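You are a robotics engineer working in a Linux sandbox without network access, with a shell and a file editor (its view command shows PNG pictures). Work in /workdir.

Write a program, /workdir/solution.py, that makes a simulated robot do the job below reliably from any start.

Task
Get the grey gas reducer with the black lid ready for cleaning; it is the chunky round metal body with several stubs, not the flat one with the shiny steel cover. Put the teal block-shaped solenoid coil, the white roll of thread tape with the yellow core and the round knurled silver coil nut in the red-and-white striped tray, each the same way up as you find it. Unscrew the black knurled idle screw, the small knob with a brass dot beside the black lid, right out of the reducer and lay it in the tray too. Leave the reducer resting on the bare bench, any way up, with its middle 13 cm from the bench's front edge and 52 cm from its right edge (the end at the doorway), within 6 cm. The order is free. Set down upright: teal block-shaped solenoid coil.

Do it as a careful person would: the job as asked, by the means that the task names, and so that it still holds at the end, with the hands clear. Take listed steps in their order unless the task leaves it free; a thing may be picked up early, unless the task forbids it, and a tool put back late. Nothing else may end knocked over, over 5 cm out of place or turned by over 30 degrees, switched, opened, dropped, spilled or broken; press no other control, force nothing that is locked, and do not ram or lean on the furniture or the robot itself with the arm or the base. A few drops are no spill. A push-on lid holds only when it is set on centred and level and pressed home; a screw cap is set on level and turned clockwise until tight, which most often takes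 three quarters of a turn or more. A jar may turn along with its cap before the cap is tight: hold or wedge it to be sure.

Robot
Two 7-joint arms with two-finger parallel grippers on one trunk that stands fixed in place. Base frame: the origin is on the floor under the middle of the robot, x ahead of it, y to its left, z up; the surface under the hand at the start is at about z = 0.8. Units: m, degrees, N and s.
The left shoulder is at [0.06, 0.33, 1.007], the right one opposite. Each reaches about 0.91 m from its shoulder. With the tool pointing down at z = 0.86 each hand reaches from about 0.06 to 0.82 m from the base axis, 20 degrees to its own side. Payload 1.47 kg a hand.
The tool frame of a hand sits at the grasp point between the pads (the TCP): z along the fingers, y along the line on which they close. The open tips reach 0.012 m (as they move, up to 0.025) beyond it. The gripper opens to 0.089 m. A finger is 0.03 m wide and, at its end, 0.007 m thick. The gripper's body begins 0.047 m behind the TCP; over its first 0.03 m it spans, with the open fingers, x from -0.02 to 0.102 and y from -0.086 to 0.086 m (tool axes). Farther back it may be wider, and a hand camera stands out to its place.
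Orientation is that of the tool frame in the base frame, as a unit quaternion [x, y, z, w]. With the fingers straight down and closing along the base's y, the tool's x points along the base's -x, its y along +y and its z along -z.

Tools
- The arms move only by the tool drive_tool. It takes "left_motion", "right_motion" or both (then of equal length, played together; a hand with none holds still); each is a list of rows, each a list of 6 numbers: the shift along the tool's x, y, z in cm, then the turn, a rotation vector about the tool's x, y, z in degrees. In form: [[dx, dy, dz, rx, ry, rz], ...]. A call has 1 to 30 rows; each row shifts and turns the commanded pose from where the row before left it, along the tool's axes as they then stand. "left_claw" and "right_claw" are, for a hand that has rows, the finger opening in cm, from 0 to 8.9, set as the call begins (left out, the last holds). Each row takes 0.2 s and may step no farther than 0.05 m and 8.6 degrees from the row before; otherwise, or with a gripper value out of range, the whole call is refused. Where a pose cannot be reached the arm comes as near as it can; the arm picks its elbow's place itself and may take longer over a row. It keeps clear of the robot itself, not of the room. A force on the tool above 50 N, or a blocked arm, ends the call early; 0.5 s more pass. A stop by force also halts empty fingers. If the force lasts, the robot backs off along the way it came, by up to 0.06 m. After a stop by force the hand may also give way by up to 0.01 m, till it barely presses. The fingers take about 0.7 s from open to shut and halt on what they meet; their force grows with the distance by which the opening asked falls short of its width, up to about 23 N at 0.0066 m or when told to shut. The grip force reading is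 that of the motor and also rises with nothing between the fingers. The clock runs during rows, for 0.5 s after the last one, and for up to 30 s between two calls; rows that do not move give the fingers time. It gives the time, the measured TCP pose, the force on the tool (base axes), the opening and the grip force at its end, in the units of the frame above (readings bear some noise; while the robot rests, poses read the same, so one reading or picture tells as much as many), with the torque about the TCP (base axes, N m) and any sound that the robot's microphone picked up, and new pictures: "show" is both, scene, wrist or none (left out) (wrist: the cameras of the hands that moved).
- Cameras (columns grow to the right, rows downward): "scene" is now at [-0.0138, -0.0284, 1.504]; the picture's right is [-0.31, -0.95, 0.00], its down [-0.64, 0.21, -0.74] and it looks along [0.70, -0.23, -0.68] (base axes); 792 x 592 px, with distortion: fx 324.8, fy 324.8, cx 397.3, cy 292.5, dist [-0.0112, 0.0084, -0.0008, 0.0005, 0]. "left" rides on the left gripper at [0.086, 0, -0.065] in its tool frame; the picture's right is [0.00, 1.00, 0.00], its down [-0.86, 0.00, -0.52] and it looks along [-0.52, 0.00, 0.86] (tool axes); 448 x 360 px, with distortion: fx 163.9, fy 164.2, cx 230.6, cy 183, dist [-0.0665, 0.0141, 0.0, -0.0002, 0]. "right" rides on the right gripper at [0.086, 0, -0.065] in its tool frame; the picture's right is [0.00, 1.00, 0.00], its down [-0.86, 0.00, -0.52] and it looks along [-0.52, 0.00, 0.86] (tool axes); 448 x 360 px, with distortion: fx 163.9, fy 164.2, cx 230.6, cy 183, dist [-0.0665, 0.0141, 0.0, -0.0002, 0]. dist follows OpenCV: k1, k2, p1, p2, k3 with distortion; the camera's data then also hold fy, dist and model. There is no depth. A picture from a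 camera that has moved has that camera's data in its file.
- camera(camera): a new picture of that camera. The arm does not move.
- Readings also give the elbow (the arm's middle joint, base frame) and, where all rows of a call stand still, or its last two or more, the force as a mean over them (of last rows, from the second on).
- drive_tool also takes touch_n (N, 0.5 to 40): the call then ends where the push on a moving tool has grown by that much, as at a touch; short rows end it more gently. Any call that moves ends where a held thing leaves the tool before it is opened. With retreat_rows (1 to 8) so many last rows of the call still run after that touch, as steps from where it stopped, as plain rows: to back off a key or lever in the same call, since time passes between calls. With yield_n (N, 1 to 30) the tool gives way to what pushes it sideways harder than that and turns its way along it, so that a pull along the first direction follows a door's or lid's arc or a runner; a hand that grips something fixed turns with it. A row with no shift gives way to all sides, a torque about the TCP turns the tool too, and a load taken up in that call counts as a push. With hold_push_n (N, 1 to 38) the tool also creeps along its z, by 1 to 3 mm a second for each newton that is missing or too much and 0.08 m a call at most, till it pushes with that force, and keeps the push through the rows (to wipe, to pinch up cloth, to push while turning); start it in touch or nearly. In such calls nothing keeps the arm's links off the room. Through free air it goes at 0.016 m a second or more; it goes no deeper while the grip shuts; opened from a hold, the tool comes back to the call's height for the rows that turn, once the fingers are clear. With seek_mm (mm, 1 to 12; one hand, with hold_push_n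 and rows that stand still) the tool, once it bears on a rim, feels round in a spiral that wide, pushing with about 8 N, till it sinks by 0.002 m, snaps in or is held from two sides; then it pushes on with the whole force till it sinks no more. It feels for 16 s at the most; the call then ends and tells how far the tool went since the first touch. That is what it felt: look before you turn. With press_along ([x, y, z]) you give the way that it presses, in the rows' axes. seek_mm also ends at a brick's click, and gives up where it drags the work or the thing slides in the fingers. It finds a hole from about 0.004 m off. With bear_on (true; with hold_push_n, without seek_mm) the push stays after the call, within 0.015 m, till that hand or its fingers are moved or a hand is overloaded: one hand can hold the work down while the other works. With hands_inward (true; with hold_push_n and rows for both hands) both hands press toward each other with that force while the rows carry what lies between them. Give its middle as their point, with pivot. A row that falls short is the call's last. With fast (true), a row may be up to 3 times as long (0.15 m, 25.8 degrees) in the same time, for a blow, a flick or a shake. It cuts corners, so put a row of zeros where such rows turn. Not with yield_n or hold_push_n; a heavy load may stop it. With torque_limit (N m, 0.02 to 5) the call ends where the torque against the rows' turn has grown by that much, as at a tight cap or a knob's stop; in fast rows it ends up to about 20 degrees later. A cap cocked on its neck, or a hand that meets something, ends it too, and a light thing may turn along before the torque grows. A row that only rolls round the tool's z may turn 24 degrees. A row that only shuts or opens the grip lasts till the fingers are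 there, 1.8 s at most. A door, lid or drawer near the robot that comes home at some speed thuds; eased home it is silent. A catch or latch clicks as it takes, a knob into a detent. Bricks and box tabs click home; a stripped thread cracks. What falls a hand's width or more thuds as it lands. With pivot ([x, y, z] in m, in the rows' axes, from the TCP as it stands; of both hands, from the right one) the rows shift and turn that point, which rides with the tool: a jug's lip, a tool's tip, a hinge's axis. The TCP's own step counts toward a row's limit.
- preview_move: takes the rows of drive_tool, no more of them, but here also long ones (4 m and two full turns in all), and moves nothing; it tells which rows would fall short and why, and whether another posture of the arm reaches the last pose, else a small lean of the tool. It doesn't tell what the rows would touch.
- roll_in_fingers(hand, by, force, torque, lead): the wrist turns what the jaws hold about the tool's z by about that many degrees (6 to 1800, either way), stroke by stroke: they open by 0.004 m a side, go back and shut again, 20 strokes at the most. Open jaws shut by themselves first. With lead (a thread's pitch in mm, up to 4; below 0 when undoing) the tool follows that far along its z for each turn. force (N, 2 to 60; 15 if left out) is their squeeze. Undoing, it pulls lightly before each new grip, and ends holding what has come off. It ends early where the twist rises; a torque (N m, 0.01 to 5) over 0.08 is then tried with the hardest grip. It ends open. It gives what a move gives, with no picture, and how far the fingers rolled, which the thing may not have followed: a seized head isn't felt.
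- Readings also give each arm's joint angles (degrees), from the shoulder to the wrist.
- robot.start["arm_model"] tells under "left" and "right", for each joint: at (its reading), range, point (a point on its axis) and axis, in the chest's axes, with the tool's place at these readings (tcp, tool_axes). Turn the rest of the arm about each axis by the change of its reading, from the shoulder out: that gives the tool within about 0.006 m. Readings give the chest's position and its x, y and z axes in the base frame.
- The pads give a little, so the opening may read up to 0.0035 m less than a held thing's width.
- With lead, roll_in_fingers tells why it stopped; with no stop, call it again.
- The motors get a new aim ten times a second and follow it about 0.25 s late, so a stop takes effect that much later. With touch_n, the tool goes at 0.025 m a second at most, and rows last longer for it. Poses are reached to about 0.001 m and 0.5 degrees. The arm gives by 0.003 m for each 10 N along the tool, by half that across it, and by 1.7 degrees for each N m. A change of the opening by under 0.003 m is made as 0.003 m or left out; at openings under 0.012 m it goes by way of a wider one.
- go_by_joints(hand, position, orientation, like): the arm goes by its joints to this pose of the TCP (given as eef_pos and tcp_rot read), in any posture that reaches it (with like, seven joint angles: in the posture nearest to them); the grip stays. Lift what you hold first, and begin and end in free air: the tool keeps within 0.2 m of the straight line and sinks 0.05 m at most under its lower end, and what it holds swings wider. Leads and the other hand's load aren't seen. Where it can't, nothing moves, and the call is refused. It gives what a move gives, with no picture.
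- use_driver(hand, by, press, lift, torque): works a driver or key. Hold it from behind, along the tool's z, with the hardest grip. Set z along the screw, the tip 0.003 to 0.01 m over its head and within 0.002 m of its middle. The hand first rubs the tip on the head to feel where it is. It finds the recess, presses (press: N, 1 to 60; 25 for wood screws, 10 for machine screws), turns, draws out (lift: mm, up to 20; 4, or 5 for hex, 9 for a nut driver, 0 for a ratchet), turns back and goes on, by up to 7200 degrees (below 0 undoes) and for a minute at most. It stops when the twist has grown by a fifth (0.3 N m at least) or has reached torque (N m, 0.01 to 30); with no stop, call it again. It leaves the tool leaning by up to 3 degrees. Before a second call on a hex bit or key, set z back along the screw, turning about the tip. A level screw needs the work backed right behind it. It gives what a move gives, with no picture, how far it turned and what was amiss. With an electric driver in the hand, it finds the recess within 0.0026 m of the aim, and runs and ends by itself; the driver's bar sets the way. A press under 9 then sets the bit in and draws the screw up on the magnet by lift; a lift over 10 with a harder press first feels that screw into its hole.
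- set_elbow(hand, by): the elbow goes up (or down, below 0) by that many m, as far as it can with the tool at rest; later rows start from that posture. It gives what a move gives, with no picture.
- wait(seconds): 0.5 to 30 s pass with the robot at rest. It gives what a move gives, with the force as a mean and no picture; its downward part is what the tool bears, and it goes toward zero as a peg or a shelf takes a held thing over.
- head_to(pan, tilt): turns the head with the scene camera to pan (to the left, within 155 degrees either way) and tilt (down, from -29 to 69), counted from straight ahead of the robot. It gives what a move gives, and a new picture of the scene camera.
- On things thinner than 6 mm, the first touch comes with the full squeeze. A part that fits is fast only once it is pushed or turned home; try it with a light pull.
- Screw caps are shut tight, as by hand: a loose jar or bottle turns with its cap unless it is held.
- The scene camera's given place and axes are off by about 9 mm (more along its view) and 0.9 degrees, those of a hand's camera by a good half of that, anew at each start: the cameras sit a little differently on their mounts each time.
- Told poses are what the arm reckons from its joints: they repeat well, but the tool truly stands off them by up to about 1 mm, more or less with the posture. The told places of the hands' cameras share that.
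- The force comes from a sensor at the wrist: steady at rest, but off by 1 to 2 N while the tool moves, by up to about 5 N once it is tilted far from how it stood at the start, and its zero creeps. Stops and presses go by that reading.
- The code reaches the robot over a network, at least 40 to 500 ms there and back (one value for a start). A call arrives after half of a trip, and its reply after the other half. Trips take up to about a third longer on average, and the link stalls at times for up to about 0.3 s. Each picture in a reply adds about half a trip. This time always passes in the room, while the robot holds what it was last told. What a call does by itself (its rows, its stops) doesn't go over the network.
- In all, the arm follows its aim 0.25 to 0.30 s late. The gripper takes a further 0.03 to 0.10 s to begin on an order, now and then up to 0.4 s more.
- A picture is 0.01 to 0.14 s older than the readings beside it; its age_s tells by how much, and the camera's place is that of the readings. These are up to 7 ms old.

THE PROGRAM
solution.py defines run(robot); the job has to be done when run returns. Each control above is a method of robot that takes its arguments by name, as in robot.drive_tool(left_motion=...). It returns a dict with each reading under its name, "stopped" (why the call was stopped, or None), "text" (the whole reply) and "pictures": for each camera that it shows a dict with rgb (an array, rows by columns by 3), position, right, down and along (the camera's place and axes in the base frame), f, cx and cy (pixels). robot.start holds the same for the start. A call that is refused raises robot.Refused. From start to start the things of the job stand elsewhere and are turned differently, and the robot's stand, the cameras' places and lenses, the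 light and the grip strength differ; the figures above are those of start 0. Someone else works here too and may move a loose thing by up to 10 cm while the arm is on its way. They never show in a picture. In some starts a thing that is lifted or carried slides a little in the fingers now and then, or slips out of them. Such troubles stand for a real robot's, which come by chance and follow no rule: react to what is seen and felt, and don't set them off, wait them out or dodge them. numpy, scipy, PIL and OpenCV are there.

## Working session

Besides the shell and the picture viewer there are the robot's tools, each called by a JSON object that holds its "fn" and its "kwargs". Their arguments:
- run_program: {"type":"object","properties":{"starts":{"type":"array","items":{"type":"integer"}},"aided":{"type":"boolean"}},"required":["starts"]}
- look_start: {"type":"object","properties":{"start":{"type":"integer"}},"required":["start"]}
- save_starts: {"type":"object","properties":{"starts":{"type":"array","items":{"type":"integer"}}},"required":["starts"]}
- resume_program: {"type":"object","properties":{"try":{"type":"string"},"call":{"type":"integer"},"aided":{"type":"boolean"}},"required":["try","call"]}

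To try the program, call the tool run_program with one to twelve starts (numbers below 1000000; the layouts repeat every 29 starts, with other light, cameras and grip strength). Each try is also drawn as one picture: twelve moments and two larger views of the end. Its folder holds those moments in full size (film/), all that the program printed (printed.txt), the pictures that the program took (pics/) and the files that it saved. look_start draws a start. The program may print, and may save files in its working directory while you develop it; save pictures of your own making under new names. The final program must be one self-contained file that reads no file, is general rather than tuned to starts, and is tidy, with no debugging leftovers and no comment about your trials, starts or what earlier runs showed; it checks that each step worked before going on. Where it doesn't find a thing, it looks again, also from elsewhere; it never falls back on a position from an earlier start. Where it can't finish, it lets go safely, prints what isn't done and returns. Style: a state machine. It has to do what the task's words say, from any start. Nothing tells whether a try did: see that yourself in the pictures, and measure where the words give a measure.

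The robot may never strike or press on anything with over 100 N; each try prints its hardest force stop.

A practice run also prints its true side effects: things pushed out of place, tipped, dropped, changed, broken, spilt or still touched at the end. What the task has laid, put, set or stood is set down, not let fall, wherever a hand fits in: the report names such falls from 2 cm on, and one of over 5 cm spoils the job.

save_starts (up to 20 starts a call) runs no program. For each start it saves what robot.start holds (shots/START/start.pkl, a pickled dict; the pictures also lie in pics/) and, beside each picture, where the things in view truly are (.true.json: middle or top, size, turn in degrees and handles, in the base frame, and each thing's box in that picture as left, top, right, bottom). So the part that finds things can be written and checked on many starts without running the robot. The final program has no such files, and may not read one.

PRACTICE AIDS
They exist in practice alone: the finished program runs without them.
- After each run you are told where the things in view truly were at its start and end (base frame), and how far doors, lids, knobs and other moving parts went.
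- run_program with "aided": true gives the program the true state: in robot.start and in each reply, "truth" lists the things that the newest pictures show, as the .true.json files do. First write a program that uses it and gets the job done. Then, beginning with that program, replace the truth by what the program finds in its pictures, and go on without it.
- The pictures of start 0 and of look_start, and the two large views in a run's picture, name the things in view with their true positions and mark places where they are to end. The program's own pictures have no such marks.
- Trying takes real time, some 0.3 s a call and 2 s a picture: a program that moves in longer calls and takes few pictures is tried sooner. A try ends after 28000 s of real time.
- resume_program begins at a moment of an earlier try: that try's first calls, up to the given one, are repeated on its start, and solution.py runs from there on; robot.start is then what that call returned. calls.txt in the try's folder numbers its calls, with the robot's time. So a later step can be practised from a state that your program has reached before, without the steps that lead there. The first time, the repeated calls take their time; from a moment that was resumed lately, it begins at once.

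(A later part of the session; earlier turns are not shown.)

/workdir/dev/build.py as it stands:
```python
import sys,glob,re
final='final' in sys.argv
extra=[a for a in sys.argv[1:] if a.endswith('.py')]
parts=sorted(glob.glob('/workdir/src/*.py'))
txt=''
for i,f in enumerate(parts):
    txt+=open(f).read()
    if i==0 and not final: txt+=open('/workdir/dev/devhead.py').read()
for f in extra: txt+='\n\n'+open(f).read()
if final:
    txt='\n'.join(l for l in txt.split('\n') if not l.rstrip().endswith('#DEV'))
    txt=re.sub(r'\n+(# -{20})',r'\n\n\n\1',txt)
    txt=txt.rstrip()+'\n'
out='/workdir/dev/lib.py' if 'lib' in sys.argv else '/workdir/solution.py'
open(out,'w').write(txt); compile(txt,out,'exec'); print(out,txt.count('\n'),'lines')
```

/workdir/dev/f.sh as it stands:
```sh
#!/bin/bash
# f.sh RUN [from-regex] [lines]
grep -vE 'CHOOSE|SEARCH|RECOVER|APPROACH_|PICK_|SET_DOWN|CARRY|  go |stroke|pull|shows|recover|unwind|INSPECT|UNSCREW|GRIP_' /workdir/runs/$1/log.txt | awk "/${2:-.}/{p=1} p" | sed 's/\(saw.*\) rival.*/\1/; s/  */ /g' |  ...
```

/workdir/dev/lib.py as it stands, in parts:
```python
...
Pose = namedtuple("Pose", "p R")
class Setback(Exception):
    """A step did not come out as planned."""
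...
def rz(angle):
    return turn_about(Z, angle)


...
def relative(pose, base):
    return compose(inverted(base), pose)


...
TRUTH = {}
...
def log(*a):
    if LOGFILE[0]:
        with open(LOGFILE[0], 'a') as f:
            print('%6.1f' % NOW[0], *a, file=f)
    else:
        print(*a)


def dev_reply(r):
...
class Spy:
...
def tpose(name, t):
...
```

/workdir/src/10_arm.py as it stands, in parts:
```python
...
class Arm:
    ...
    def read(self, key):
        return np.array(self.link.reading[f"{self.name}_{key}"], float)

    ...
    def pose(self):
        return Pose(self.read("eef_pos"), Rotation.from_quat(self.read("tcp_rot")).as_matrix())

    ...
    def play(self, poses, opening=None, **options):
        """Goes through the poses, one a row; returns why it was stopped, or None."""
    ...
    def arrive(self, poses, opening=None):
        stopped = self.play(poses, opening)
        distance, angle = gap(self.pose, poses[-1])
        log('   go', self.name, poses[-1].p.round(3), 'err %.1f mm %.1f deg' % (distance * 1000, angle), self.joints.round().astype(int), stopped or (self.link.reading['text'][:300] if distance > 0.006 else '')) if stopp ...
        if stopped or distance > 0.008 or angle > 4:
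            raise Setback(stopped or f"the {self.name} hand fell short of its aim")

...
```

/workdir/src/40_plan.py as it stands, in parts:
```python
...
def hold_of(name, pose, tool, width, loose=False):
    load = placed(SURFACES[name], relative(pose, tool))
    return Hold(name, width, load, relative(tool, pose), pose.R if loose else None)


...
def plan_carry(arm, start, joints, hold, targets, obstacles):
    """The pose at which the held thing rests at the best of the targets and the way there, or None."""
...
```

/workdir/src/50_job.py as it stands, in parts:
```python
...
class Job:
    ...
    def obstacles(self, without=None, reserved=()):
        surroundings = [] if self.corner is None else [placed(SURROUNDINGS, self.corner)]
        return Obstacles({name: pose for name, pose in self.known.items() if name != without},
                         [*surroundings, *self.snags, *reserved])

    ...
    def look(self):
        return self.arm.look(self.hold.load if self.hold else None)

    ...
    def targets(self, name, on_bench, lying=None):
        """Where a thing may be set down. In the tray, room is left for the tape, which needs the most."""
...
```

```bash
cd /workdir; for r in 040_start115 040_start12 040_start20; do echo == $r; bash dev/f.sh $r . 90 | cut -c1-130; done
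```

```text
== 040_start115
 0.0 SURVEY 
 25.0 calib 737 1197 [-1.38 0.88 -5.87 0.43 0.08 0.53]
 25.0 saw tray 8 views 0.72/462 err [ 1.5 -0.1 -1.2] yaw 179.8 tilt 0/0
 25.0 saw reducer 8 views 0.74/361 err [ 0.2 1.2 -0.5] yaw 0.3 tilt 61/61
 25.0 saw tape 8 views 0.87/405 err [0.1 0.1 0.4] yaw 0.0 tilt 6/0
 25.0 saw coil 8 views 0.74/477 err [ 0.6 -0.5 0.4] yaw -0.9 tilt 4/0
 25.0 saw nut 8 views 0.76/333 err [-0.1 0.2 -0.6] yaw 0.0 tilt 0/0
 25.0 corner [ 0.282 -0.397 0.8 ] 0.0 0.79 0.73
 25.0 plan right [ 0.599 -0.055 0.853] heading -36 lean 30 w 0.036 open 0.056 
 54.8 saw coil 1 views 0.64/56 err [0.3 0.2 0.4] yaw -0.3 tilt 0/0 
 56.7 saw coil 1 views 0.65/59 err [0.3 0.3 0.4] yaw -0.6 tilt 0/0 
 64.1 width 0.036 [0.29 0.13 0.43]
 64.1 carry foot 0.839 heading 90 slot [-54. -0. 21.]
 71.8 ~ coil [0.596, -0.052, 0.825] -125.0 0 -> [0.475, -0.135, 0.865] -48.0 14
 75.6 ~ coil [0.475, -0.135, 0.865] -48.0 14 -> [0.412, -0.18, 0.858] 0.0 0
 79.8 ~ coil [0.411, -0.18, 0.858] 0.0 0 -> [0.411, -0.179, 0.824] 0.0 1
 79.8 down True [ 0.2 -0.2 2.6] [ 0.2 -1. -0.1] 0.036
 83.8 saw coil 1 views 0.66/63 err [-0.1 -1. -2. ] yaw 0.1 tilt 0/0 
 83.8 plan right [ 0.655 -0.11 0.831] heading -75 lean 0 w 0.021 open 0.041 
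 92.4 saw nut 1 views 0.72/43 err [-0.1 0.2 -0.6] yaw 0.0 tilt 0/0 
 94.4 saw nut 1 views 0.72/43 err [-0.5 0.3 -0.6] yaw 0.0 tilt 0/0 
 101.8 ~ nut [0.655, -0.11, 0.811] -90.0 0 -> [0.655, -0.108, 0.812] -74.0 0
 101.8 width 0.0192 [ 0.43 0.39 -0.03]
 101.8 carry foot 0.832 heading -91 slot [58. 14. 8.]
 107.0 ~ nut [0.655, -0.108, 0.812] -74.0 0 -> [0.397, -0.062, 0.838] -89.0 0
 110.6 ~ nut [0.398, -0.062, 0.838] -89.0 0 -> [0.398, -0.061, 0.81] -90.0 0
 110.6 down True [ 0.1 -0.3 1. ] [ 0. 0.3 -0.1] 0.0192
 114.6 saw nut 1 views 0.72/37 err [ 0.2 1.2 -2. ] yaw 0.0 tilt 0/0 
 130.5 saw reducer 3 views 0.74/148 err [-0.5 0.7 -0.2] yaw 0.3 tilt 60/61 
 541.3 ~ screw [0.652, 0.001, 0.923] -167.0 60 -> [0.647, -0.02, 0.934] -167.0 60
 541.3 carry foot 0.838 heading 180 slot [ 46. -24. 11.]
 546.7 ~ screw [0.647, -0.02, 0.934] -167.0 60 -> [0.424, -0.075, 0.857] -139.0 40
 550.9 ~ screw [0.424, -0.074, 0.857] -139.0 40 -> [0.422, -0.074, 0.82] -139.0 40
 550.9 down True [-0.9 0.1 -0.1] [0.7 1.9 0. ] 0.0179
 553.0 ~ screw [0.422, -0.074, 0.82] -139.0 40 -> [0.432, -0.071, 0.813] -90.0 90
 554.9 saw screw 1 views 0.77/40 err [ 0.2 0.6 -1.7] yaw 0.0 tilt 0/90
 565.3 saw reducer 3 views 0.75/150 err [ 0.2 0.4 -0.7] yaw 0.6 tilt 60/61 
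 567.7 saw reducer 1 views 0.54/37 err [ 0.1 -0. -0.7] yaw 0.2 tilt 60/61 
 567.7 saw reducer 4 views 0.72/188 err [ 0.2 0.7 -0.4] yaw 0.6 tilt 61/61 
 575.5 short 0.8 0.2 [ 0.4 -0.7 -0.6] [ -24.8 78.1 72.7 80.3 -20.4 28.8 -155. ]
 577.8 width 0.0749 [ 0.71 -1.03 -0.18]
 577.8 carry bench foot 0.828 heading -177 slot [243. 0. 52.]
 589.3 ~ reducer [0.731, 0.032, 0.858] 168.0 61 -> [0.457, 0.11, 0.881] -179.0 61
 591.0 ~ reducer [0.457, 0.11, 0.881] -179.0 61 -> [0.411, 0.123, 0.881] -177.0 61
 594.5 ~ reducer [0.411, 0.123, 0.881] -177.0 61 -> [0.413, 0.123, 0.853] -177.0 61
 594.5 down True [ 0.5 0.1 -0.2] [ 0.3 0.7 -10. ] 0.0749
 596.6 sunk 0.7 [ 0.99 0.39 -1.64]
 599.7 saw reducer 1 views 0.54/37 err [1.5 1.6 0.3] yaw -0.8 tilt 61/61 
 599.7 plan right [0.582 0.117 0.829] heading 46 lean 0 w 0.055 open 0.075 
 613.4 saw tape 1 views 0.79/52 err [0.4 0.2 0.4] yaw 0.0 tilt 0/0 
 615.4 saw tape 1 views 0.79/52 err [0.4 0.2 0.4] yaw 0.0 tilt 0/0 
 621.5 width 0.0552 [-0.08 0.69 -0.19]
 621.5 carry foot 0.843 heading -90 slot [ 2. 0. 10.]
 631.2 ~ tape [0.582, 0.117, 0.813] -180.0 0 -> [0.436, -0.084, 0.851] 64.0 1
 633.0 ~ tape [0.436, -0.084, 0.851] 64.0 1 -> [0.412, -0.118, 0.851] 45.0 0
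 633.0 FORCED LOOK
 635.4 ~ tape [0.412, -0.118, 0.851] 45.0 0 -> [0.412, -0.138, 0.936] 43.0 23
 640.2 ~ tape [0.412, -0.138, 0.936] 43.0 23 -> [0.43, -0.123, 0.934] 123.0 24
 645.1 ~ tape [0.429, -0.123, 0.934] 123.0 24 -> [0.417, -0.102, 0.935] -157.0 23
 650.0 ~ tape [0.417, -0.102, 0.935] -157.0 23 -> [0.395, -0.111, 0.935] -77.0 23
 650.0 saw tray 4 views 0.65/252 err [ 2.9 0.4 -0.2] yaw -0.2 tilt 0/0
 658.7 ~ tape [0.395, -0.111, 0.935] -77.0 23 -> [0.405, -0.169, 0.934] 114.0 15
 662.2 ~ tape [0.405, -0.169, 0.934] 114.0 15 -> [0.409, -0.193, 0.935] 37.0 23
 667.3 ~ tape [0.409, -0.193, 0.935] 37.0 23 -> [0.428, -0.178, 0.935] 116.0 23
 672.5 ~ tape [0.428, -0.179, 0.935] 116.0 23 -> [0.418, -0.159, 0.935] -163.0 23
 677.4 ~ tape [0.419, -0.159, 0.935] -164.0 23 -> [0.396, -0.164, 0.935] -84.0 23
 677.4 saw coil 4 views 0.67/225 err [-0.3 -0.2 -0.8] yaw 0.0 tilt 0/0
 688.8 ~ tape [0.396, -0.164, 0.935] -84.0 23 -> [0.399, -0.101, 0.934] 115.0 14
 691.8 ~ tape [0.399, -0.101, 0.934] 115.0 14 -> [0.4, -0.078, 0.935] 51.0 23
 696.7 ~ tape [0.4, -0.078, 0.935] 51.0 23 -> [0.417, -0.06, 0.935] 131.0 23
 701.7 ~ tape [0.417, -0.06, 0.935] 131.0 23 -> [0.401, -0.041, 0.936] -149.0 23
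 706.5 ~ tape [0.401, -0.041, 0.936] -149.0 23 -> [0.381, -0.053, 0.935] -69.0 23
 706.5 saw nut 4 views 0.74/135 err [ 0.5 0.4 -1. ] yaw 0.0 tilt 0/0
 714.5 ~ tape [0.381, -0.053, 0.935] -69.0 23 -> [0.423, -0.079, 0.934] 124.0 15
 718.0 ~ tape [0.423, -0.079, 0.934] 124.0 15 -> [0.442, -0.089, 0.935] 47.0 23
 722.9 ~ tape [0.443, -0.09, 0.935] 47.0 23 -> [0.46, -0.073, 0.935] 127.0 23
 727.8 ~ tape [0.46, -0.073, 0.935] 127.0 23 -> [0.445, -0.053, 0.935] -153.0 23
 732.6 ~ tape [0.445, -0.053, 0.935] -153.0 23 -> [0.425, -0.062, 0.935] -73.0 23
 732.6 saw screw 4 views 0.71/139 err [-1.4 0.9 0. ] yaw 0.0 tilt 0/90
 732.6 carry foot 0.835 heading 90 slot [ 2. 0. 10.]
 739.6 ~ tape [0.424, -0.062, 0.935] -73.0 23 -> [0.412, -0.118, 0.843] -135.0 0
 743.6 ~ tape [0.413, -0.118, 0.843] -135.0 0 -> [0.413, -0.118, 0.812] -135.0 0
 743.6 down True [0.1 0.3 2.3] [-0.2 0.2 0.5] 0.0552
 747.5 saw tape 1 views 0.73/48 err [ 0.5 -1.2 -2. ] yaw 0.0 tilt 0/0 
 768.6 saw reducer 3 views 0.74/163 err [-0.4 1.5 0.5] yaw 1.0 tilt 61/61 
 799.6 saw tray 4 views 0.64/256 err [ 2.9 0.3 -0.2] yaw -0.2 tilt 0/0 
 799.6 saw tape 4 views 0.76/180 err [ 0.7 0.1 -0.1] yaw 0.0 tilt 0/0 
 799.6 saw coil 4 views 0.64/215 err [-0.3 -0.1 -0.8] yaw 0.6 tilt 1/0 
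 799.6 saw nut 4 views 0.65/119 err [ 0.6 0.1 -0.5] yaw 0.0 tilt 0/0 
 799.6 saw screw 4 views 0.60/118 err [-0.7 1.1 -0.8] yaw 0.0 tilt 0/90 
== 040_start12
 0.0 SURVEY 
 27.0 calib 654 1121 [ 0.83 5.07 0.68 -0.23 0.13 -0.34]
 27.0 saw tray 8 views 0.69/442 err [2. 1.1 0.4] yaw -179.9 tilt 0/0
 27.0 saw reducer 8 views 0.70/340 err [-1.9 1.1 -0.2] yaw 0.4 tilt 60/61
 27.0 saw tape 8 views 0.83/346 err [-0.8 0.1 2.1] yaw 0.0 tilt 6/0
 27.0 saw coil 8 views 0.71/458 err [-0.1 0.1 1.4] yaw -1.0 tilt 4/0
 27.0 saw nut 8 views 0.73/318 err [-1.3 1.1 -0.3] yaw 0.0 tilt 0/0
 27.0 corner [ 0.282 -0.397 0.8 ] 0.0 0.66 0.66
 27.0 plan right [ 0.598 -0.054 0.854] heading -36 lean 30 w 0.036 open 0.056 
 56.0 saw coil 1 views 0.63/55 err [-1. 0.7 1.4] yaw -1.0 tilt 0/0 
 58.1 saw coil 1 views 0.63/56 err [-0.7 0.6 1.4] yaw -0.7 tilt 0/0 
 66.2 width 0.036 [-0.72 -0.46 -1.23]
 66.2 carry foot 0.839 heading 90 slot [-54. 0. 21.]
 74.0 ~ coil [0.595, -0.052, 0.825] -125.0 0 -> [0.475, -0.134, 0.863] -48.0 14
 78.0 ~ coil [0.475, -0.134, 0.863] -48.0 14 -> [0.412, -0.177, 0.857] 1.0 0
 82.4 ~ coil [0.412, -0.177, 0.857] 1.0 0 -> [0.412, -0.177, 0.824] 1.0 0
 82.4 down True [0.4 0. 3.1] [0.6 0.6 0.9] 0.036
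 86.5 saw coil 1 views 0.63/60 err [ 0.1 -0.9 -1.6] yaw 0.4 tilt 0/0 
 86.5 plan right [ 0.654 -0.109 0.832] heading -90 lean 0 w 0.021 open 0.041 
 96.9 saw nut 1 views 0.69/41 err [-1.1 1.3 -0.3] yaw 0.0 tilt 0/0 
 99.2 saw nut 1 views 0.69/41 err [-1. 1.6 -0.3] yaw 0.0 tilt 0/0 
 106.0 width 0.0192 [ 0.08 -0.1 -0.38]
 106.0 carry foot 0.832 heading 180 slot [50. 18. 8.]
 113.6 ~ nut [0.653, -0.11, 0.812] -90.0 0 -> [0.536, -0.09, 0.839] 33.0 1
 120.6 ~ nut [0.536, -0.09, 0.839] 33.0 1 -> [0.392, -0.068, 0.839] 180.0 1
 124.6 ~ nut [0.393, -0.068, 0.839] 180.0 1 -> [0.393, -0.068, 0.81] 180.0 0
 124.6 down True [0.2 0.2 0.9] [ 0.1 -0.2 -0.2] 0.0192
 128.7 saw nut 1 views 0.72/37 err [ 0.1 1. -1.6] yaw 0.0 tilt 0/0 
 138.9 saw reducer 3 views 0.72/145 err [-1. 1.4 -0.4] yaw 0.6 tilt 60/61 
 572.0 ~ screw [0.653, 0.002, 0.923] -180.0 61 -> [0.649, -0.02, 0.935] -180.0 61
 572.0 carry foot 0.838 heading -180 slot [ 46. -20. 11.]
 577.6 ~ screw [0.649, -0.02, 0.935] -180.0 61 -> [0.42, -0.073, 0.858] -178.0 40
 582.1 ~ screw [0.42, -0.073, 0.858] -178.0 40 -> [0.42, -0.074, 0.82] -179.0 40
 582.1 down True [-0.3 -1.2 -0.6] [0.6 0.6 1.4] 0.018
 584.3 ~ screw [0.42, -0.074, 0.82] -179.0 40 -> [0.429, -0.071, 0.813] 90.0 90
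 586.3 saw screw 1 views 0.72/38 err [ 0.3 1.1 -1.3] yaw 0.0 tilt 0/90
 598.3 saw reducer 3 views 0.72/144 err [-0.6 0.8 -0.3] yaw 1.0 tilt 60/61 
 600.8 saw reducer 1 views 0.57/39 err [ 0.3 0.6 -0.3] yaw 0.2 tilt 60/61 
 600.8 saw reducer 4 views 0.71/183 err [-0.2 1. -0. ] yaw 1.0 tilt 61/61 
 609.8 short 0.8 0.2 [-0.6 1.6 0.5] [ -24.4 78.4 72.8 79.4 -20. 29.9 -155.3]
 612.4 width 0.0752 [-1.09 1.89 0.91]
 612.4 carry bench foot 0.836 heading -177 slot [242. -0. 52.]
 622.7 ~ reducer [0.73, 0.032, 0.857] 168.0 61 -> [0.505, 0.119, 0.87] 144.0 54
 624.9 ~ reducer [0.505, 0.119, 0.87] 144.0 54 -> [0.436, 0.14, 0.87] 147.0 54
 624.9 SETBACK the reducer has slipped out
 627.5 ~ reducer [0.436, 0.14, 0.87] 147.0 54 -> [0.436, 0.135, 0.866] 146.0 56
 631.1 ~ reducer [0.436, 0.135, 0.866] 146.0 56 -> [0.443, 0.123, 0.856] 143.0 60
 631.1 sunk 14.6 [ 5.1 -1.4 11.9]
 633.5 ~ reducer [0.443, 0.123, 0.856] 143.0 60 -> [0.448, 0.117, 0.852] 142.0 61
left_eef_pos: [0.4287, 0.5879, 1.097]
left_tcp_rot: [0.954, 0.3, 0.001, -0.001]
left_force: [-0.4, 0.3, -0.4]
left_torque: [-0.04, -0.05, -0.01]
left_opening: 0.0888
left_grip_force: 0.0
left_joint angles: [-30.3, -5.4, -4.4, 101.6, -0.5, 83.7, 0.4]
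left_elbow: [0.0791, 0.3461, 1.3039]
 633.5 SETBACK the right hand fell short of its aim
 663.4 saw reducer 3 views 0.71/170 err [-0.5 1.1 -1.2] yaw 0.6 tilt 60/61
 663.4 plan right [0.576 0.049 0.831] heading -13 lean 0 w 0.055 open 0.075 
 678.5 saw tape 1 views 0.77/50 err [-0.3 0.5 2.1] yaw 0.0 tilt 0/0 
 680.9 saw tape 1 views 0.76/50 err [-0.1 0.3 2.1] yaw 0.0 tilt 0/0 
 687.9 width 0.056 [-0.18 -0.73 -0.59]
 687.9 carry foot 0.835 heading -90 slot [ 2. 0. 10.]
 693.7 ~ tape [0.569, 0.051, 0.813] -171.0 0 -> [0.41, -0.116, 0.84] 112.0 0
 693.7 FORCED LOOK
 696.3 ~ tape [0.411, -0.116, 0.84] 112.0 0 -> [0.412, -0.13, 0.937] 115.0 23
 701.4 ~ tape [0.412, -0.13, 0.937] 115.0 23 -> [0.423, -0.121, 0.937] -160.0 23
 706.7 ~ tape [0.423, -0.121, 0.937] -159.0 23 -> [0.415, -0.108, 0.936] -79.0 23
 711.9 ~ tape [0.415, -0.108, 0.936] -79.0 23 -> [0.403, -0.115, 0.937] 1.0 23
 711.9 saw tray 4 views 0.58/233 err [ 1.5 -0.1 -0.3] yaw 0.1 tilt 0/0
 720.8 ~ tape [0.403, -0.115, 0.937] 1.0 23 -> [0.399, -0.163, 0.932] -175.0 16
 724.4 ~ tape [0.399, -0.163, 0.932] -175.0 16 -> [0.411, -0.183, 0.937] 114.0 23
 729.6 ~ tape [0.411, -0.183, 0.937] 114.0 23 -> [0.423, -0.175, 0.937] -166.0 23
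 734.7 ~ tape [0.422, -0.175, 0.937] -166.0 23 -> [0.417, -0.162, 0.937] -86.0 23
 740.0 ~ tape [0.417, -0.162, 0.937] -86.0 23 -> [0.403, -0.167, 0.937] -6.0 23
 740.0 saw coil 4 views 0.63/212 err [-0.8 0.4 0.5] yaw 0.0 tilt 1/0
 751.6 ~ tape [0.404, -0.166, 0.936] -6.0 23 -> [0.388, -0.103, 0.933] -174.0 14
 754.8 ~ tape [0.388, -0.103, 0.933] -174.0 14 -> [0.395, -0.078, 0.937] 128.0 23
 759.8 ~ tape [0.394, -0.077, 0.936] 128.0 23 -> [0.403, -0.067, 0.936] -152.0 23
 764.9 ~ tape [0.403, -0.067, 0.936] -152.0 23 -> [0.394, -0.056, 0.937] -72.0 23
 770.0 ~ tape [0.395, -0.056, 0.937] -72.0 23 -> [0.383, -0.063, 0.936] 8.0 23
 770.0 saw nut 4 views 0.72/131 err [-1. 0.8 0.5] yaw 0.0 tilt 0/0
 778.2 ~ tape [0.384, -0.063, 0.936] 8.0 23 -> [0.413, -0.078, 0.932] -165.0 15
 781.8 ~ tape [0.413, -0.078, 0.932] -165.0 15 -> [0.439, -0.081, 0.937] 124.0 23
 786.9 ~ tape [0.439, -0.081, 0.937] 125.0 23 -> [0.45, -0.071, 0.936] -156.0 23
 792.0 ~ tape [0.45, -0.071, 0.936] -156.0 23 -> [0.44, -0.06, 0.937] -70.0 23
 797.2 ~ tape [0.44, -0.06, 0.937] -70.0 23 -> [0.429, -0.065, 0.937] 9.0 23
 797.2 saw screw 4 views 0.69/136 err [-1.6 1.1 1.2] yaw 0.0 tilt 0/90
 797.2 carry foot 0.851 heading 90 slot [ 2. -0. 10.]
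== 040_start20
 0.0 SURVEY 
 19.2 calib 944 1355 [-0.97 -1.75 0.85 0.11 -0.72 0.05]
 19.2 saw tray 8 views 0.68/482 err [ 2.6 -0.1 -0.1] yaw -0.3 tilt 0/0
 19.2 saw reducer 8 views 0.70/305 err [ 1.8 -0.7 -0.3] yaw 0.4 tilt 61/61
 19.2 saw tape 8 views 0.84/375 err [ 1.8 -0.1 -0.1] yaw 0.0 tilt 5/0
 19.2 saw coil 8 views 0.72/419 err [ 1.7 -0.6 -0.2] yaw -0.4 tilt 1/0
 19.2 saw nut 8 views 0.70/305 err [ 1.1 -0.8 -1.9] yaw 0.0 tilt 0/0
 19.2 corner [ 0.282 -0.349 0.8 ] 0.0 0.69 0.72
 19.2 plan right [ 0.6 -0.005 0.852] heading -35 lean 30 w 0.036 open 0.056 
 48.5 saw coil 1 views 0.64/56 err [ 0.9 -1. -0.2] yaw -0.4 tilt 0/0 
 49.7 saw coil 1 views 0.65/59 err [ 0.7 -1.5 -0.2] yaw -0.6 tilt 0/0 
 56.0 width 0.036 [0.39 0.06 0.17]
 56.0 carry foot 0.839 heading -180 slot [-50. 0. 21.]
 63.4 ~ coil [0.595, -0.003, 0.825] -125.0 0 -> [0.513, -0.071, 0.87] -36.0 35
 70.0 ~ coil [0.513, -0.071, 0.87] -36.0 35 -> [0.428, -0.118, 0.858] 77.0 8
 71.4 ~ coil [0.428, -0.118, 0.858] 77.0 8 -> [0.414, -0.121, 0.854] 90.0 7
 74.3 ~ coil [0.414, -0.121, 0.854] 90.0 7 -> [0.414, -0.12, 0.827] 90.0 3
 74.3 down True [-0.8 -0.3 10.6] [ 0. -0.3 -1.2] 0.036
 77.8 saw coil 1 views 0.59/56 err [ 1.2 0.1 -2. ] yaw -4.1 tilt 0/0 
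 77.8 plan right [ 0.656 -0.061 0.83 ] heading -90 lean 0 w 0.021 open 0.041 
 89.7 saw nut 1 views 0.68/41 err [ 0.4 -0. -1.9] yaw 0.0 tilt 0/0 
 91.1 saw nut 1 views 0.70/41 err [ 0.3 0.7 -1.9] yaw 0.0 tilt 0/0 
 94.5 early 1.0 [ 0.4 -0.1 0.4]
 97.3 width 0.019 [0.37 0.07 0.02]
 97.3 carry foot 0.832 heading 0 slot [54. 18. 8.]
 103.3 ~ nut [0.655, -0.06, 0.812] -90.0 0 -> [0.395, -0.017, 0.84] 0.0 1
 106.6 ~ nut [0.395, -0.017, 0.84] 0.0 1 -> [0.395, -0.016, 0.81] 0.0 1
 106.6 down True [ 0. -0.1 0.2] [ 0.2 -0.5 0.3] 0.019
 110.0 saw nut 1 views 0.73/37 err [ 0.4 -0.2 -2. ] yaw 0.0 tilt 0/0 
 120.2 saw reducer 3 views 0.70/138 err [ 0.2 -0.9 0.2] yaw 0.3 tilt 61/61 
 469.8 ~ screw [0.652, 0.054, 0.923] 173.0 61 -> [0.648, 0.032, 0.935] 173.0 61
 469.8 carry foot 0.838 heading 180 slot [ 46. -24. 11.]
 474.9 ~ screw [0.648, 0.032, 0.935] 173.0 61 -> [0.423, -0.025, 0.855] 180.0 40
 478.6 ~ screw [0.423, -0.024, 0.855] 180.0 40 -> [0.423, -0.023, 0.819] 180.0 39
 478.6 down True [-0. 0.2 -0.2] [ 0.6 -0.2 1. ] 0.018
 480.5 ~ screw [0.423, -0.023, 0.819] 180.0 39 -> [0.434, -0.021, 0.813] 90.0 90
 482.2 saw screw 1 views 0.78/41 err [ 0.8 0.7 -1.7] yaw 0.0 tilt 0/90
 490.9 saw reducer 3 views 0.70/137 err [-0.3 -0.9 0.1] yaw -0.1 tilt 61/61 
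 492.7 saw reducer 1 views 0.52/35 err [ 0.7 -1.6 0.1] yaw -1.2 tilt 61/61 
 492.7 saw reducer 4 views 0.68/172 err [ 0.8 -1.2 0.3] yaw -0.5 tilt 61/61 
 499.8 short 0.5 0.4 [ 0. -0.8 0.8] [ -16.9 77.3 69.7 75.9 -17.9 24.9 -153. ]
 501.6 width 0.0748 [ 0.34 -1.71 0.58]
 501.6 carry bench foot 0.828 heading -177 slot [241. 2. 52.]
 511.2 ~ reducer [0.731, 0.083, 0.858] 168.0 61 -> [0.472, 0.177, 0.868] 149.0 54
 512.6 ~ reducer [0.472, 0.177, 0.868] 149.0 54 -> [0.427, 0.191, 0.868] 151.0 54
 512.6 SETBACK the reducer has slipped out
 517.7 ~ reducer [0.427, 0.188, 0.864] 150.0 57 -> [0.432, 0.179, 0.856] 149.0 60
 517.7 sunk 9.9 [ 4.4 -3.4 8.5]
 519.9 ~ reducer [0.432, 0.179, 0.856] 149.0 60 -> [0.439, 0.173, 0.852] 148.0 61
left_eef_pos: [0.4284, 0.5879, 1.0973]
left_tcp_rot: [0.953, 0.302, 0.001, -0.001]
left_force: [0.4, -0.1, 0.4]
left_torque: [0.04, 0.07, 0.0]
left_opening: 0.0887
left_grip_force: 0.0
left_joint angles: [-32.7, -5.4, -2.1, 101.5, -0.3, 83.8, 0.3]
left_elbow: [0.08, 0.345, 1.304]
right
 541.3 saw reducer 3 views 0.69/167 err [ 0.5 -0.1 0.3] yaw 0.7 tilt 60/61
 541.3 plan right [0.581 0.087 0.829] heading 15 lean 0 w 0.055 open 0.075 
 554.6 saw tape 1 views 0.79/52 err [ 1.3 -0.7 -0.1] yaw 0.0 tilt 0/0 
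 556.0 saw tape 1 views 0.80/52 err [ 0.8 -0.7 -0.1] yaw 0.0 tilt 0/0 
 561.0 width 0.0561 [1.61 0.25 1.64]
 561.0 carry foot 0.859 heading 90 slot [ 2. 0. 10.]
 567.1 ~ tape [0.579, 0.087, 0.813] 108.0 0 -> [0.411, -0.067, 0.868] -177.0 1
 567.1 FORCED LOOK
 573.9 ~ tape [0.411, -0.067, 0.868] -177.0 1 -> [0.415, -0.089, 0.934] 14.0 24
 578.2 ~ tape [0.414, -0.089, 0.934] 14.0 24 -> [0.429, -0.071, 0.934] 94.0 24
 582.4 ~ tape [0.429, -0.071, 0.935] 94.0 24 -> [0.417, -0.052, 0.934] 174.0 23
 586.6 ~ tape [0.417, -0.052, 0.934] 174.0 23 -> [0.395, -0.062, 0.935] -106.0 23
 586.6 saw tray 4 views 0.64/260 err [ 3.6 0.1 -0.1] yaw -0.4 tilt 0/0
 594.7 ~ tape [0.395, -0.062, 0.935] -106.0 23 -> [0.405, -0.115, 0.933] 86.0 15
 597.9 ~ tape [0.405, -0.115, 0.933] 86.0 15 -> [0.409, -0.138, 0.934] 11.0 23
 602.2 ~ tape [0.409, -0.138, 0.934] 11.0 23 -> [0.427, -0.123, 0.934] 91.0 23
 606.4 ~ tape [0.427, -0.123, 0.934] 91.0 23 -> [0.415, -0.102, 0.934] 171.0 24
 610.6 ~ tape [0.415, -0.102, 0.934] 171.0 24 -> [0.394, -0.111, 0.935] -109.0 23
 610.6 saw coil 4 views 0.64/213 err [ 0. 0.1 -0.6] yaw -1.2 tilt 1/0
 621.0 ~ tape [0.394, -0.111, 0.935] -109.0 23 -> [0.397, -0.055, 0.933] 85.0 14
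 623.9 ~ tape [0.397, -0.055, 0.933] 85.0 14 -> [0.399, -0.034, 0.933] 23.0 23
 628.1 ~ tape [0.399, -0.034, 0.933] 23.0 23 -> [0.415, -0.015, 0.934] 106.0 24
 632.3 ~ tape [0.415, -0.015, 0.934] 106.0 24 -> [0.398, 0.003, 0.934] -171.0 24
 636.5 ~ tape [0.398, 0.003, 0.934] -171.0 24 -> [0.378, -0.011, 0.935] -91.0 24
 636.5 saw nut 4 views 0.75/138 err [ 0.5 0.3 -1. ] yaw 0.0 tilt 0/0
 643.8 ~ tape [0.378, -0.011, 0.934] -91.0 24 -> [0.425, -0.03, 0.932] 101.0 15
 647.0 ~ tape [0.425, -0.03, 0.932] 101.0 15 -> [0.446, -0.039, 0.932] 25.0 23
 651.2 ~ tape [0.446, -0.039, 0.932] 25.0 23 -> [0.462, -0.021, 0.933] 105.0 24
 655.4 ~ tape [0.462, -0.021, 0.933] 105.0 24 -> [0.446, -0.002, 0.934] -175.0 23
 659.6 ~ tape [0.446, -0.002, 0.934] -175.0 23 -> [0.426, -0.014, 0.933] -95.0 23
 659.6 saw screw 4 views 0.71/139 err [-0.3 1.4 0.6] yaw 0.0 tilt 0/90
 659.6 carry foot 0.851 heading 90 slot [ 2. 0. 10.]
```

```bash
cd /workdir; awk '$1>=600 && $1<=664' runs/040_start12/log.txt | cut -c1-200 | grep -v '^left'; grep -n "right_\|stopped" runs/040_start12/log.txt | cut -c1-200| head -20; ls runs/040_start12/pics/*.png | sed 's/.*\///; s/.png//' | tr '\n' ' '; grep -h "reducer" runs/03[4-8]*/log.txt | grep -c "slipped"; grep -h "width 0.07" runs/03[4-8]*/log.txt | wc -l
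```

```text
 600.8    saw reducer 1 views 0.57/39 err [ 0.3  0.6 -0.3] yaw 0.2 tilt 60/61 
 600.8    saw reducer 4 views 0.71/183 err [-0.2  1.  -0. ] yaw 1.0 tilt 61/61 
 609.8    short 0.8 0.2 [-0.6  1.6  0.5] [ -24.4   78.4   72.8   79.4  -20.    29.9 -155.3]
 612.4    width 0.0752 [-1.09  1.89  0.91]
 612.4 CARRY reducer
 612.4    carry bench foot 0.836 heading -177 slot [242.  -0.  52.]
 622.7    ~ reducer [0.73, 0.032, 0.857] 168.0 61 -> [0.505, 0.119, 0.87] 144.0 54
 624.9    ~ reducer [0.505, 0.119, 0.87] 144.0 54 -> [0.436, 0.14, 0.87] 147.0 54
 624.9    go right [0.408 0.114 0.923] err 3.7 mm 0.8 deg [ -36   59   78  135  -26    1 -139] 
 624.9 SETBACK the reducer has slipped out
 624.9 RECOVER reducer
 624.9    recover [0.4093 0.113  0.9196] 0.0588 [ 0.9  0.7 -2.8] None
 627.5    ~ reducer [0.436, 0.14, 0.87] 147.0 54 -> [0.436, 0.135, 0.866] 146.0 56
 631.1    ~ reducer [0.436, 0.135, 0.866] 146.0 56 -> [0.443, 0.123, 0.856] 143.0 60
 631.1    sunk 14.6 [ 5.1 -1.4 11.9]
 633.5    ~ reducer [0.443, 0.123, 0.856] 143.0 60 -> [0.448, 0.117, 0.852] 142.0 61
 633.5    go right [ 0.42 -0.    0.95] err 9.8 mm 0.6 deg [ -64   68   88  145  -30   16 -143] time_s: 633.5
 633.5 SETBACK the right hand fell short of its aim
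 633.5 RECOVER reducer
 633.5    recover [0.4141 0.0005 0.9418] 0.0888 [-0.5  2.1  0.8] None
 637.7 CHOOSE reducer
 637.7 SEARCH reducer
 640.8    unwind [-79.  26. 141. 130. -20.  45. -86.]
 663.4    saw reducer 3 views 0.71/170 err [-0.5  1.1 -1.2] yaw 0.6 tilt 60/61 rival 0.39/49 at [0.322 0.203 0.867]
 663.4 CHOOSE reducer
 663.4 APPROACH_PART tape
 663.4    plan right [0.576 0.049 0.831] heading -13 lean 0 w 0.055 open 0.075  
000_left 000_right 000_scene 004_right 006_right 009_right 011_right 014_right 016_right 019_right 021_right 024_right 026_right 034_right 039_right 043_right 045_right 054_right 059_right 061_right 064_right 066_right 070_right 308_right 312_right 314_right 316_right 319_right 321_right 334_right 339_right 342_right 345_right 347_right 352_right 354_right 357_right 359_right 361_right 364_right 366_right 368_right 371_right 374_right 376_right 378_right 380_right 384_right 386_right 388_right 390_right 392_right 396_right 398_right 400_right 403_right 406_right 408_right 410_right 412_right 0
58
```

```bash
cd /workdir; grep -n "612.4 s\|609.8 s\|622.7 s" runs/040_start12/calls.txt; grep -n "501.6 s\|499.8 s\|511.2 s" runs/040_start20/calls.txt; tail -8 src/50_job.py
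cat > dev/e28.py <<'EOF'
def run(robot):
    robot = Spy(robot)
    job = Job(robot)
    arm = job.right
    r = robot.wait(seconds=0.5); dev_reply(r); job.link.reading = r
    log(list(TRUTH))
    dy = float(TRUTH['reducer']['centre'][1]) - 0.032
    job.corner = Pose(np.array([0.282, -0.397 + dy, 0.8]), np.eye(3))
    job.known['tray'] = Pose(np.array([0.41, -0.12 + dy, 0.8]), rz(90))
    if 'tape' in TRUTH: job.known['tape'] = tpose('tape', TRUTH['tape'])
    hold = hold_of('reducer', tpose('reducer', TRUTH['reducer']), arm.pose, arm.opening)
    release, way = plan_carry(arm, arm.pose, arm.joints, hold, job.targets('reducer', True), job.obstacles())
    log(len(way))
    for i in range(0, len(way), 3):
        st = arm.play(way[i:i + 3])
        t = TRUTH['reducer']
        rel = relative(tpose('reducer', t), arm.pose)
        log(i, st, arm.pose.p.round(3), 'open', arm.opening, 'grip', arm.read('grip_force'), 'F', arm.force, 'T', arm.read('torque'), t['centre'], t['yaw'], t['tilt'], 'rel', (rel.p * 1000).round(0), 'foot', t.get('foot_top_z'))
    arm.look()
EOF
python3 dev/build.py dev/e28.py
```

```text
282:282 609.8 s drive_tool
283:283 612.4 s drive_tool
284:284 622.7 s drive_tool
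277:277 499.8 s drive_tool
278:278 501.6 s drive_tool
279:279 511.2 s drive_tool
            self.recover()
        self.arm.park(self.obstacles())
        return State.DONE


def run(robot):
    robot = Spy(robot)  #DEV
    Job(robot).run()
/workdir/solution.py 1679 lines
```

{"fn": "resume_program", "kwargs": {"try": "040_start12", "call": 283, "aided": true}}

```text
start 12: the program ran to its end; ended at 642 s after 14 calls; force stops 0; side effects: reducer is still touched; picture: runs/041_start12/film.png
truly, at the start (base frame, m): teal solenoid coil middle [0.595, -0.052, 0.825], turned -125.0 degrees; striped card tray top [0.41, -0.12, 0.802], turned -90.0 degrees; thread tape spool middle [0.569, 0.051, 0.813], turned -171.0 degrees; knurled coil nut middle [0.655, -0.11, 0.811], turned -90.0 degrees; black-lidded gas reducer middle [0.733, 0.032, 0.857], turned 168.0 degrees; bench front strip top [0.41, 0.23, 0.8], turned -90.0 degrees; black knurled idle screw middle [0.657, 0.019, 0.912], turned 168.0 degrees; striped card tray middle [0.41, -0.12, 0.81], turned -90.0 degrees; hex key middle [0.575, -0.181, 0.807], turned -88.0 degrees
truly, at the end (base frame, m): teal solenoid coil middle [0.412, -0.177, 0.824], turned 0.0 degrees; striped card tray top [0.41, -0.12, 0.802], turned -90.0 degrees; thread tape spool middle [0.569, 0.051, 0.813], turned -171.0 degrees; knurled coil nut middle [0.393, -0.068, 0.81], turned 180.0 degrees; black-lidded gas reducer middle [0.442, 0.145, 0.866], turned 145.0 degrees; bench front strip top [0.41, 0.23, 0.8], turned -90.0 degrees; black knurled idle screw middle [0.429, -0.071, 0.813], turned 90.0 degrees; striped card tray middle [0.41, -0.12, 0.81], turned -90.0 degrees; hex key middle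 [0.575, -0.181, 0.807], turned -88.0 degrees; cotton waste wad middle [0.622, 0.708, 0.82]; green screwdriver middle [0.612, -0.266, 0.817], turned -107.0 degrees; floral cloth middle [0.718, 0.378, 0.804], its own corners [[0.534, 0.584, 0.801], [0.548, 0.171, 0.801], [0.893, 0.17, 0.801], [0.877, 0.594, 0.801]], 84% lying open
truly, parts that move: pliers jaw turns from 0 (shut) to 32 (open) degrees: 0 at the start, 0 to 0 on the way, 0 at the end
```

{"fn": "resume_program", "kwargs": {"try": "040_start20", "call": 278, "aided": true}}

```text
start 20: the program ran to its end; ended at 524 s after 14 calls; force stops 0; side effects: reducer is still touched; picture: runs/042_start20/film.png
truly, at the start (base frame, m): teal solenoid coil middle [0.595, -0.002, 0.825], turned -125.0 degrees; striped card tray top [0.41, -0.07, 0.802], turned -90.0 degrees; thread tape spool middle [0.579, 0.087, 0.813], turned 108.0 degrees; knurled coil nut middle [0.655, -0.06, 0.811], turned -90.0 degrees; black-lidded gas reducer middle [0.733, 0.083, 0.857], turned 168.0 degrees; bench front strip top [0.41, 0.28, 0.8], turned -90.0 degrees; striped card tray middle [0.41, -0.07, 0.81], turned -90.0 degrees; black knurled idle screw middle [0.657, 0.07, 0.912], turned 168.0 degrees; hex key middle [0.575, -0.131, 0.807], turned -88.0 degrees
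truly, at the end (base frame, m): teal solenoid coil middle [0.414, -0.12, 0.824], turned 90.0 degrees; striped card tray top [0.41, -0.07, 0.802], turned -90.0 degrees; thread tape spool middle [0.579, 0.087, 0.813], turned 108.0 degrees; knurled coil nut middle [0.396, -0.016, 0.81], turned 0.0 degrees; black-lidded gas reducer middle [0.414, 0.188, 0.871], turned 176.0 degrees; bench front strip top [0.41, 0.28, 0.8], turned -90.0 degrees; black knurled idle screw middle [0.434, -0.021, 0.813], turned 90.0 degrees; striped card tray middle [0.41, -0.07, 0.81], turned -90.0 degrees; hex key middle [0.575, -0.131, 0.807], turned -88.0 degrees; cotton waste wad middle [0.622, 0.758, 0.82]; green screwdriver middle [0.612, -0.216, 0.817], turned -107.0 degrees; floral cloth middle [0.718, 0.428, 0.804], its own corners [[0.534, 0.634, 0.801], [0.549, 0.22, 0.801], [0.893, 0.22, 0.801], [0.877, 0.644, 0.801]], 84% lying open
truly, parts that move: pliers jaw turns from 0 (shut) to 32 (open) degrees: 0 at the start, 0 to 0 on the way, 0 at the end
```

```bash
cd /workdir; grep -v "~" runs/041_start12/log.txt | sed 's/  */ /g' | cut -c1-220; grep -v "~" runs/042_start20/log.txt | sed 's/  */ /g'| cut -c1-220
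```

```text
 613.8 ['coil', 'tape', 'nut', 'reducer', 'black hose elbow', 'hex key', 'green screwdriver', '19 mm spanner', '10 mm spanner', 'orange pliers', 'orange diaphragm', 'screw', '13 mm spanner']
 613.8 34
 621.4 0 None [0.725 0.025 0.906] open 0.0748 grip 21.5 F [ -0.7 1.7 -13.1] T [-0.52 0.04 -0.11] [0.731, 0.031, 0.872] 168.0 60 rel [ -5. -26. 23.] foot [0.77, 0.974]
 623.0 3 None [0.724 0.025 0.915] open 0.0748 grip 21.8 F [ -0.9 1.8 -13.1] T [-0.53 0.03 -0.15] [0.73, 0.032, 0.88] 169.0 61 rel [ -5. -26. 24.] foot [0.779, 0.982]
 625.5 6 None [0.689 0.037 0.915] open 0.0748 grip 21.5 F [ -0.4 2.2 -13.1] T [-0.54 0.04 -0.1 ] [0.695, 0.044, 0.881] 170.0 61 rel [ -5. -26. 23.] foot [0.779, 0.982]
 627.9 9 None [0.658 0.042 0.915] open 0.0748 grip 22.0 F [ -0.1 1.8 -12.8] T [-0.57 0.05 -0.07] [0.664, 0.049, 0.88] 172.0 61 rel [ -5. -27. 24.] foot [0.778, 0.983]
 629.4 12 None [0.622 0.055 0.916] open 0.0748 grip 22.3 F [ -0.9 1.6 -13.1] T [-0.52 0. -0.12] [0.627, 0.062, 0.881] 173.0 60 rel [ -5. -26. 24.] foot [0.779, 0.983]
 631.3 15 None [0.591 0.062 0.921] open 0.0624 grip 21.6 F [-0.7 -2.1 0.3] T [-0.4 -0.18 -0.17] [0.596, 0.086, 0.873] 173.0 48 rel [ -3. -30. 45.] foot [0.761, 0.986]
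 633.0 18 None [0.554 0.075 0.914] open 0.0596 grip 21.1 F [-0.6 0. 0.9] T [-0.16 -0.1 -0.13] [0.566, 0.103, 0.866] 164.0 52 rel [-12. -28. 49.] foot [0.745, 0.987]
 634.6 21 None [0.522 0.08 0.916] open 0.0592 grip 19.6 F [-1.4 -5.8 2.9] T [-0.26 -0.05 -0.15] [0.543, 0.109, 0.867] 153.0 55 rel [-20. -28. 50.] foot [0.738, 0.995]
 636.7 24 None [0.488 0.093 0.912] open 0.0576 grip 21.1 F [ 1.9 -1.9 0.8] T [-0.34 -0.36 -0.46] [0.522, 0.122, 0.865] 144.0 60 rel [-33. -27. 48.] foot [0.734, 0.995]
 638.3 27 None [0.452 0.103 0.913] open 0.0576 grip 20.8 F [ 2.6 0.8 -4.3] T [-0.5 -0.13 -0.32] [0.485, 0.133, 0.865] 146.0 60 rel [-35. -27. 49.] foot [0.735, 0.995]
 639.8 30 None [0.418 0.112 0.915] open 0.0572 grip 20.9 F [ 1.4 0.7 -5. ] T [-0.66 0.1 -0.18] [0.451, 0.142, 0.866] 145.0 59 rel [-35. -28. 49.] foot [0.735, 0.997]
 641.0 33 None [0.408 0.116 0.916] open 0.0572 grip 20.0 F [ 0.9 1.1 -4.9] T [-0.61 0.09 -0.17] [0.441, 0.145, 0.866] 145.0 58 rel [-36. -30. 48.] foot [0.735, 0.997]
 502.7 ['coil', 'tape', 'nut', 'reducer', 'black hose elbow', 'hex key', 'green screwdriver', '19 mm spanner', '10 mm spanner', 'orange pliers', 'screw', 'orange diaphragm', '13 mm spanner']
 502.7 34
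 510.0 0 None [0.725 0.075 0.906] open 0.0748 grip 24.3 F [ -0.1 -0.4 -13.6] T [-0.39 0.09 0.06] [0.73, 0.084, 0.872] 167.0 60 rel [ -3. -25. 26.] foot [0.77, 0.974]
 511.2 3 None [0.727 0.072 0.914] open 0.0748 grip 24.2 F [ 0.1 -1.2 -12.8] T [-0.42 0.11 0.09] [0.732, 0.082, 0.88] 167.0 61 rel [ -3. -24. 26.] foot [0.778, 0.982]
 513.2 6 None [0.692 0.084 0.915] open 0.0748 grip 24.1 F [ 0.1 -0.8 -12.7] T [-0.45 0.1 0.07] [0.697, 0.094, 0.881] 169.0 60 rel [ -3. -25. 26.] foot [0.779, 0.982]
 514.6 9 None [0.659 0.09 0.913] open 0.0748 grip 24.1 F [ 0.2 -1. -12.6] T [-0.48 0.1 0.07] [0.663, 0.1, 0.879] 170.0 60 rel [ -2. -25. 26.] foot [0.776, 0.981]
 515.8 12 None [0.626 0.101 0.915] open 0.0748 grip 23.9 F [ 0.9 -0.8 -12.6] T [-0.5 0.09 0.09] [0.63, 0.111, 0.88] 172.0 61 rel [ -3. -25. 26.] foot [0.779, 0.982]
 517.0 15 None [0.59 0.112 0.914] open 0.0748 grip 23.1 F [ -0.2 -0.9 -13.1] T [-0.46 0.04 0.03] [0.594, 0.122, 0.879] 174.0 60 rel [ -2. -25. 26.] foot [0.777, 0.981]
 518.2 18 None [0.558 0.119 0.92 ] open 0.0745 grip 7.4 F [ -0.8 -10.1 -0.6] T [-0.4 0.03 -0.17] [0.561, 0.138, 0.876] 174.0 46 rel [ -1. -29. 38.] foot [0.762, 0.989]
 519.5 21 None [0.525 0.132 0.912] open 0.0663 grip 24.1 F [ 3. -2.2 0.5] T [-0.18 -0.27 -0.25] [0.533, 0.156, 0.869] 170.0 48 rel [ -6. -26. 43.] foot [0.749, 0.989]
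 520.7 24 None [0.485 0.141 0.912] open 0.0663 grip 23.9 F [ 2.6 -0.4 -1.3] T [-0.23 -0.14 -0.13] [0.491, 0.165, 0.869] 173.0 48 rel [ -5. -26. 42.] foot [0.75, 0.988]
 521.9 27 None [0.455 0.15 0.914] open 0.0663 grip 23.9 F [ 1.5 -1.2 -2.1] T [-0.33 -0.01 0.02] [0.46, 0.173, 0.87] 175.0 47 rel [ -5. -27. 42.] foot [0.75, 0.99]
 523.1 30 None [0.423 0.159 0.916] open 0.0656 grip 23.8 F [ 2.8 -0.8 -2.3] T [-0.25 -0.16 -0.1 ] [0.429, 0.183, 0.871] 175.0 46 rel [ -6. -27. 43.] foot [0.749, 0.994]
 524.0 33 None [0.409 0.163 0.915] open 0.0656 grip 23.9 F [ 2.9 -0.7 -0.2] T [-0.08 -0.17 -0.13] [0.414, 0.188, 0.871] 176.0 47 rel [ -6. -27. 43.] foot [0.749, 0.993]
```

```bash
cd /workdir; python3 - <<'EOF'
import sys
sys.path.insert(0,'dev'); from sub import sub
sub('50', '''        arm.arrive(way)
        if arm.opening < hold.width - 0.006:
            raise Setback(f"the {hold.name} has slipped out")
''', '''        leg = 3 if hold.name == "reducer" else len(way)  # if the reducer slips, the fingers would drag it by a stub
        for first in range(0, len(way), leg):
            arm.arrive(way[first:first + leg])
            if arm.opening < hold.width - 0.006:
                raise Setback(f"the {hold.name} has slipped out")
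''')
EOF
cat > dev/e29.py <<'EOF'
_init = Job.__init__
def _i(self, robot):
    _init(self, robot)
    self.screw_is_out = True
    self.postponed['tape'] = 1
Job.__init__ = _i
EOF
python3 dev/build.py dev/e29.py; grep -n " 586.3 s" runs/040_start12/calls.txt; grep -n " 482.2 s" runs/040_start20/calls.txt
```

```text
/workdir/solution.py 1668 lines
271:271 586.3 s drive_tool
266:266 482.2 s drive_tool
```

{"fn": "resume_program", "kwargs": {"try": "040_start12", "call": 271, "aided": true}}

```text
start 12: the program ran to its end; ended at 985 s after 149 calls; force stops 0; side effects: none; picture: runs/043_start12/film.png
truly, at the start (base frame, m): teal solenoid coil middle [0.595, -0.052, 0.825], turned -125.0 degrees; striped card tray top [0.41, -0.12, 0.802], turned -90.0 degrees; thread tape spool middle [0.569, 0.051, 0.813], turned -171.0 degrees; knurled coil nut middle [0.655, -0.11, 0.811], turned -90.0 degrees; black-lidded gas reducer middle [0.733, 0.032, 0.857], turned 168.0 degrees; bench front strip top [0.41, 0.23, 0.8], turned -90.0 degrees; black knurled idle screw middle [0.657, 0.019, 0.912], turned 168.0 degrees; striped card tray middle [0.41, -0.12, 0.81], turned -90.0 degrees; hex key middle [0.575, -0.181, 0.807], turned -88.0 degrees
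truly, at the end (base frame, m): teal solenoid coil middle [0.412, -0.177, 0.824], turned 0.0 degrees; striped card tray top [0.41, -0.12, 0.802], turned -90.0 degrees; thread tape spool middle [0.412, -0.117, 0.812], turned 96.0 degrees; knurled coil nut middle [0.393, -0.068, 0.81], turned 180.0 degrees; black-lidded gas reducer middle [0.411, 0.124, 0.852], turned -178.0 degrees; bench front strip top [0.41, 0.23, 0.8], turned -90.0 degrees; cotton waste wad middle [0.622, 0.708, 0.82]
truly, parts that move: pliers jaw turns from 0 (shut) to 32 (open) degrees: 0 at the start, 0 to 0 on the way, 0 at the end
```

{"fn": "resume_program", "kwargs": {"try": "040_start20", "call": 266, "aided": true}}

```text
start 20: the program ran to its end; ended at 792 s after 151 calls; force stops 0; side effects: none; picture: runs/044_start20/film.png
truly, at the start (base frame, m): teal solenoid coil middle [0.595, -0.002, 0.825], turned -125.0 degrees; striped card tray top [0.41, -0.07, 0.802], turned -90.0 degrees; thread tape spool middle [0.579, 0.087, 0.813], turned 108.0 degrees; knurled coil nut middle [0.655, -0.06, 0.811], turned -90.0 degrees; black-lidded gas reducer middle [0.733, 0.083, 0.857], turned 168.0 degrees; bench front strip top [0.41, 0.28, 0.8], turned -90.0 degrees; striped card tray middle [0.41, -0.07, 0.81], turned -90.0 degrees; black knurled idle screw middle [0.657, 0.07, 0.912], turned 168.0 degrees; hex key middle [0.575, -0.131, 0.807], turned -88.0 degrees
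truly, at the end (base frame, m): teal solenoid coil middle [0.414, -0.12, 0.824], turned 90.0 degrees; striped card tray top [0.41, -0.07, 0.802], turned -90.0 degrees; thread tape spool middle [0.579, 0.087, 0.813], turned 108.0 degrees; knurled coil nut middle [0.396, -0.016, 0.81], turned 0.0 degrees; black-lidded gas reducer middle [0.553, 0.113, 0.862], turned 172.0 degrees; bench front strip top [0.41, 0.28, 0.8], turned -90.0 degrees; cotton waste wad middle [0.622, 0.758, 0.82]; floral cloth middle [0.718, 0.428, 0.804], its own corners [[0.534, 0.634, 0.801], [0.549, 0.22, 0.801], [0.893, 0.22, 0.801], [0.877, 0.644, 0.801]], 84% lying open
truly, parts that move: pliers jaw turns from 0 (shut) to 32 (open) degrees: 0 at the start, 0 to 0 on the way, 0 at the end
Not done: the thread tape is not in the tray, the right way up.
Not done: the reducer does not rest at its place on the bare bench.
```

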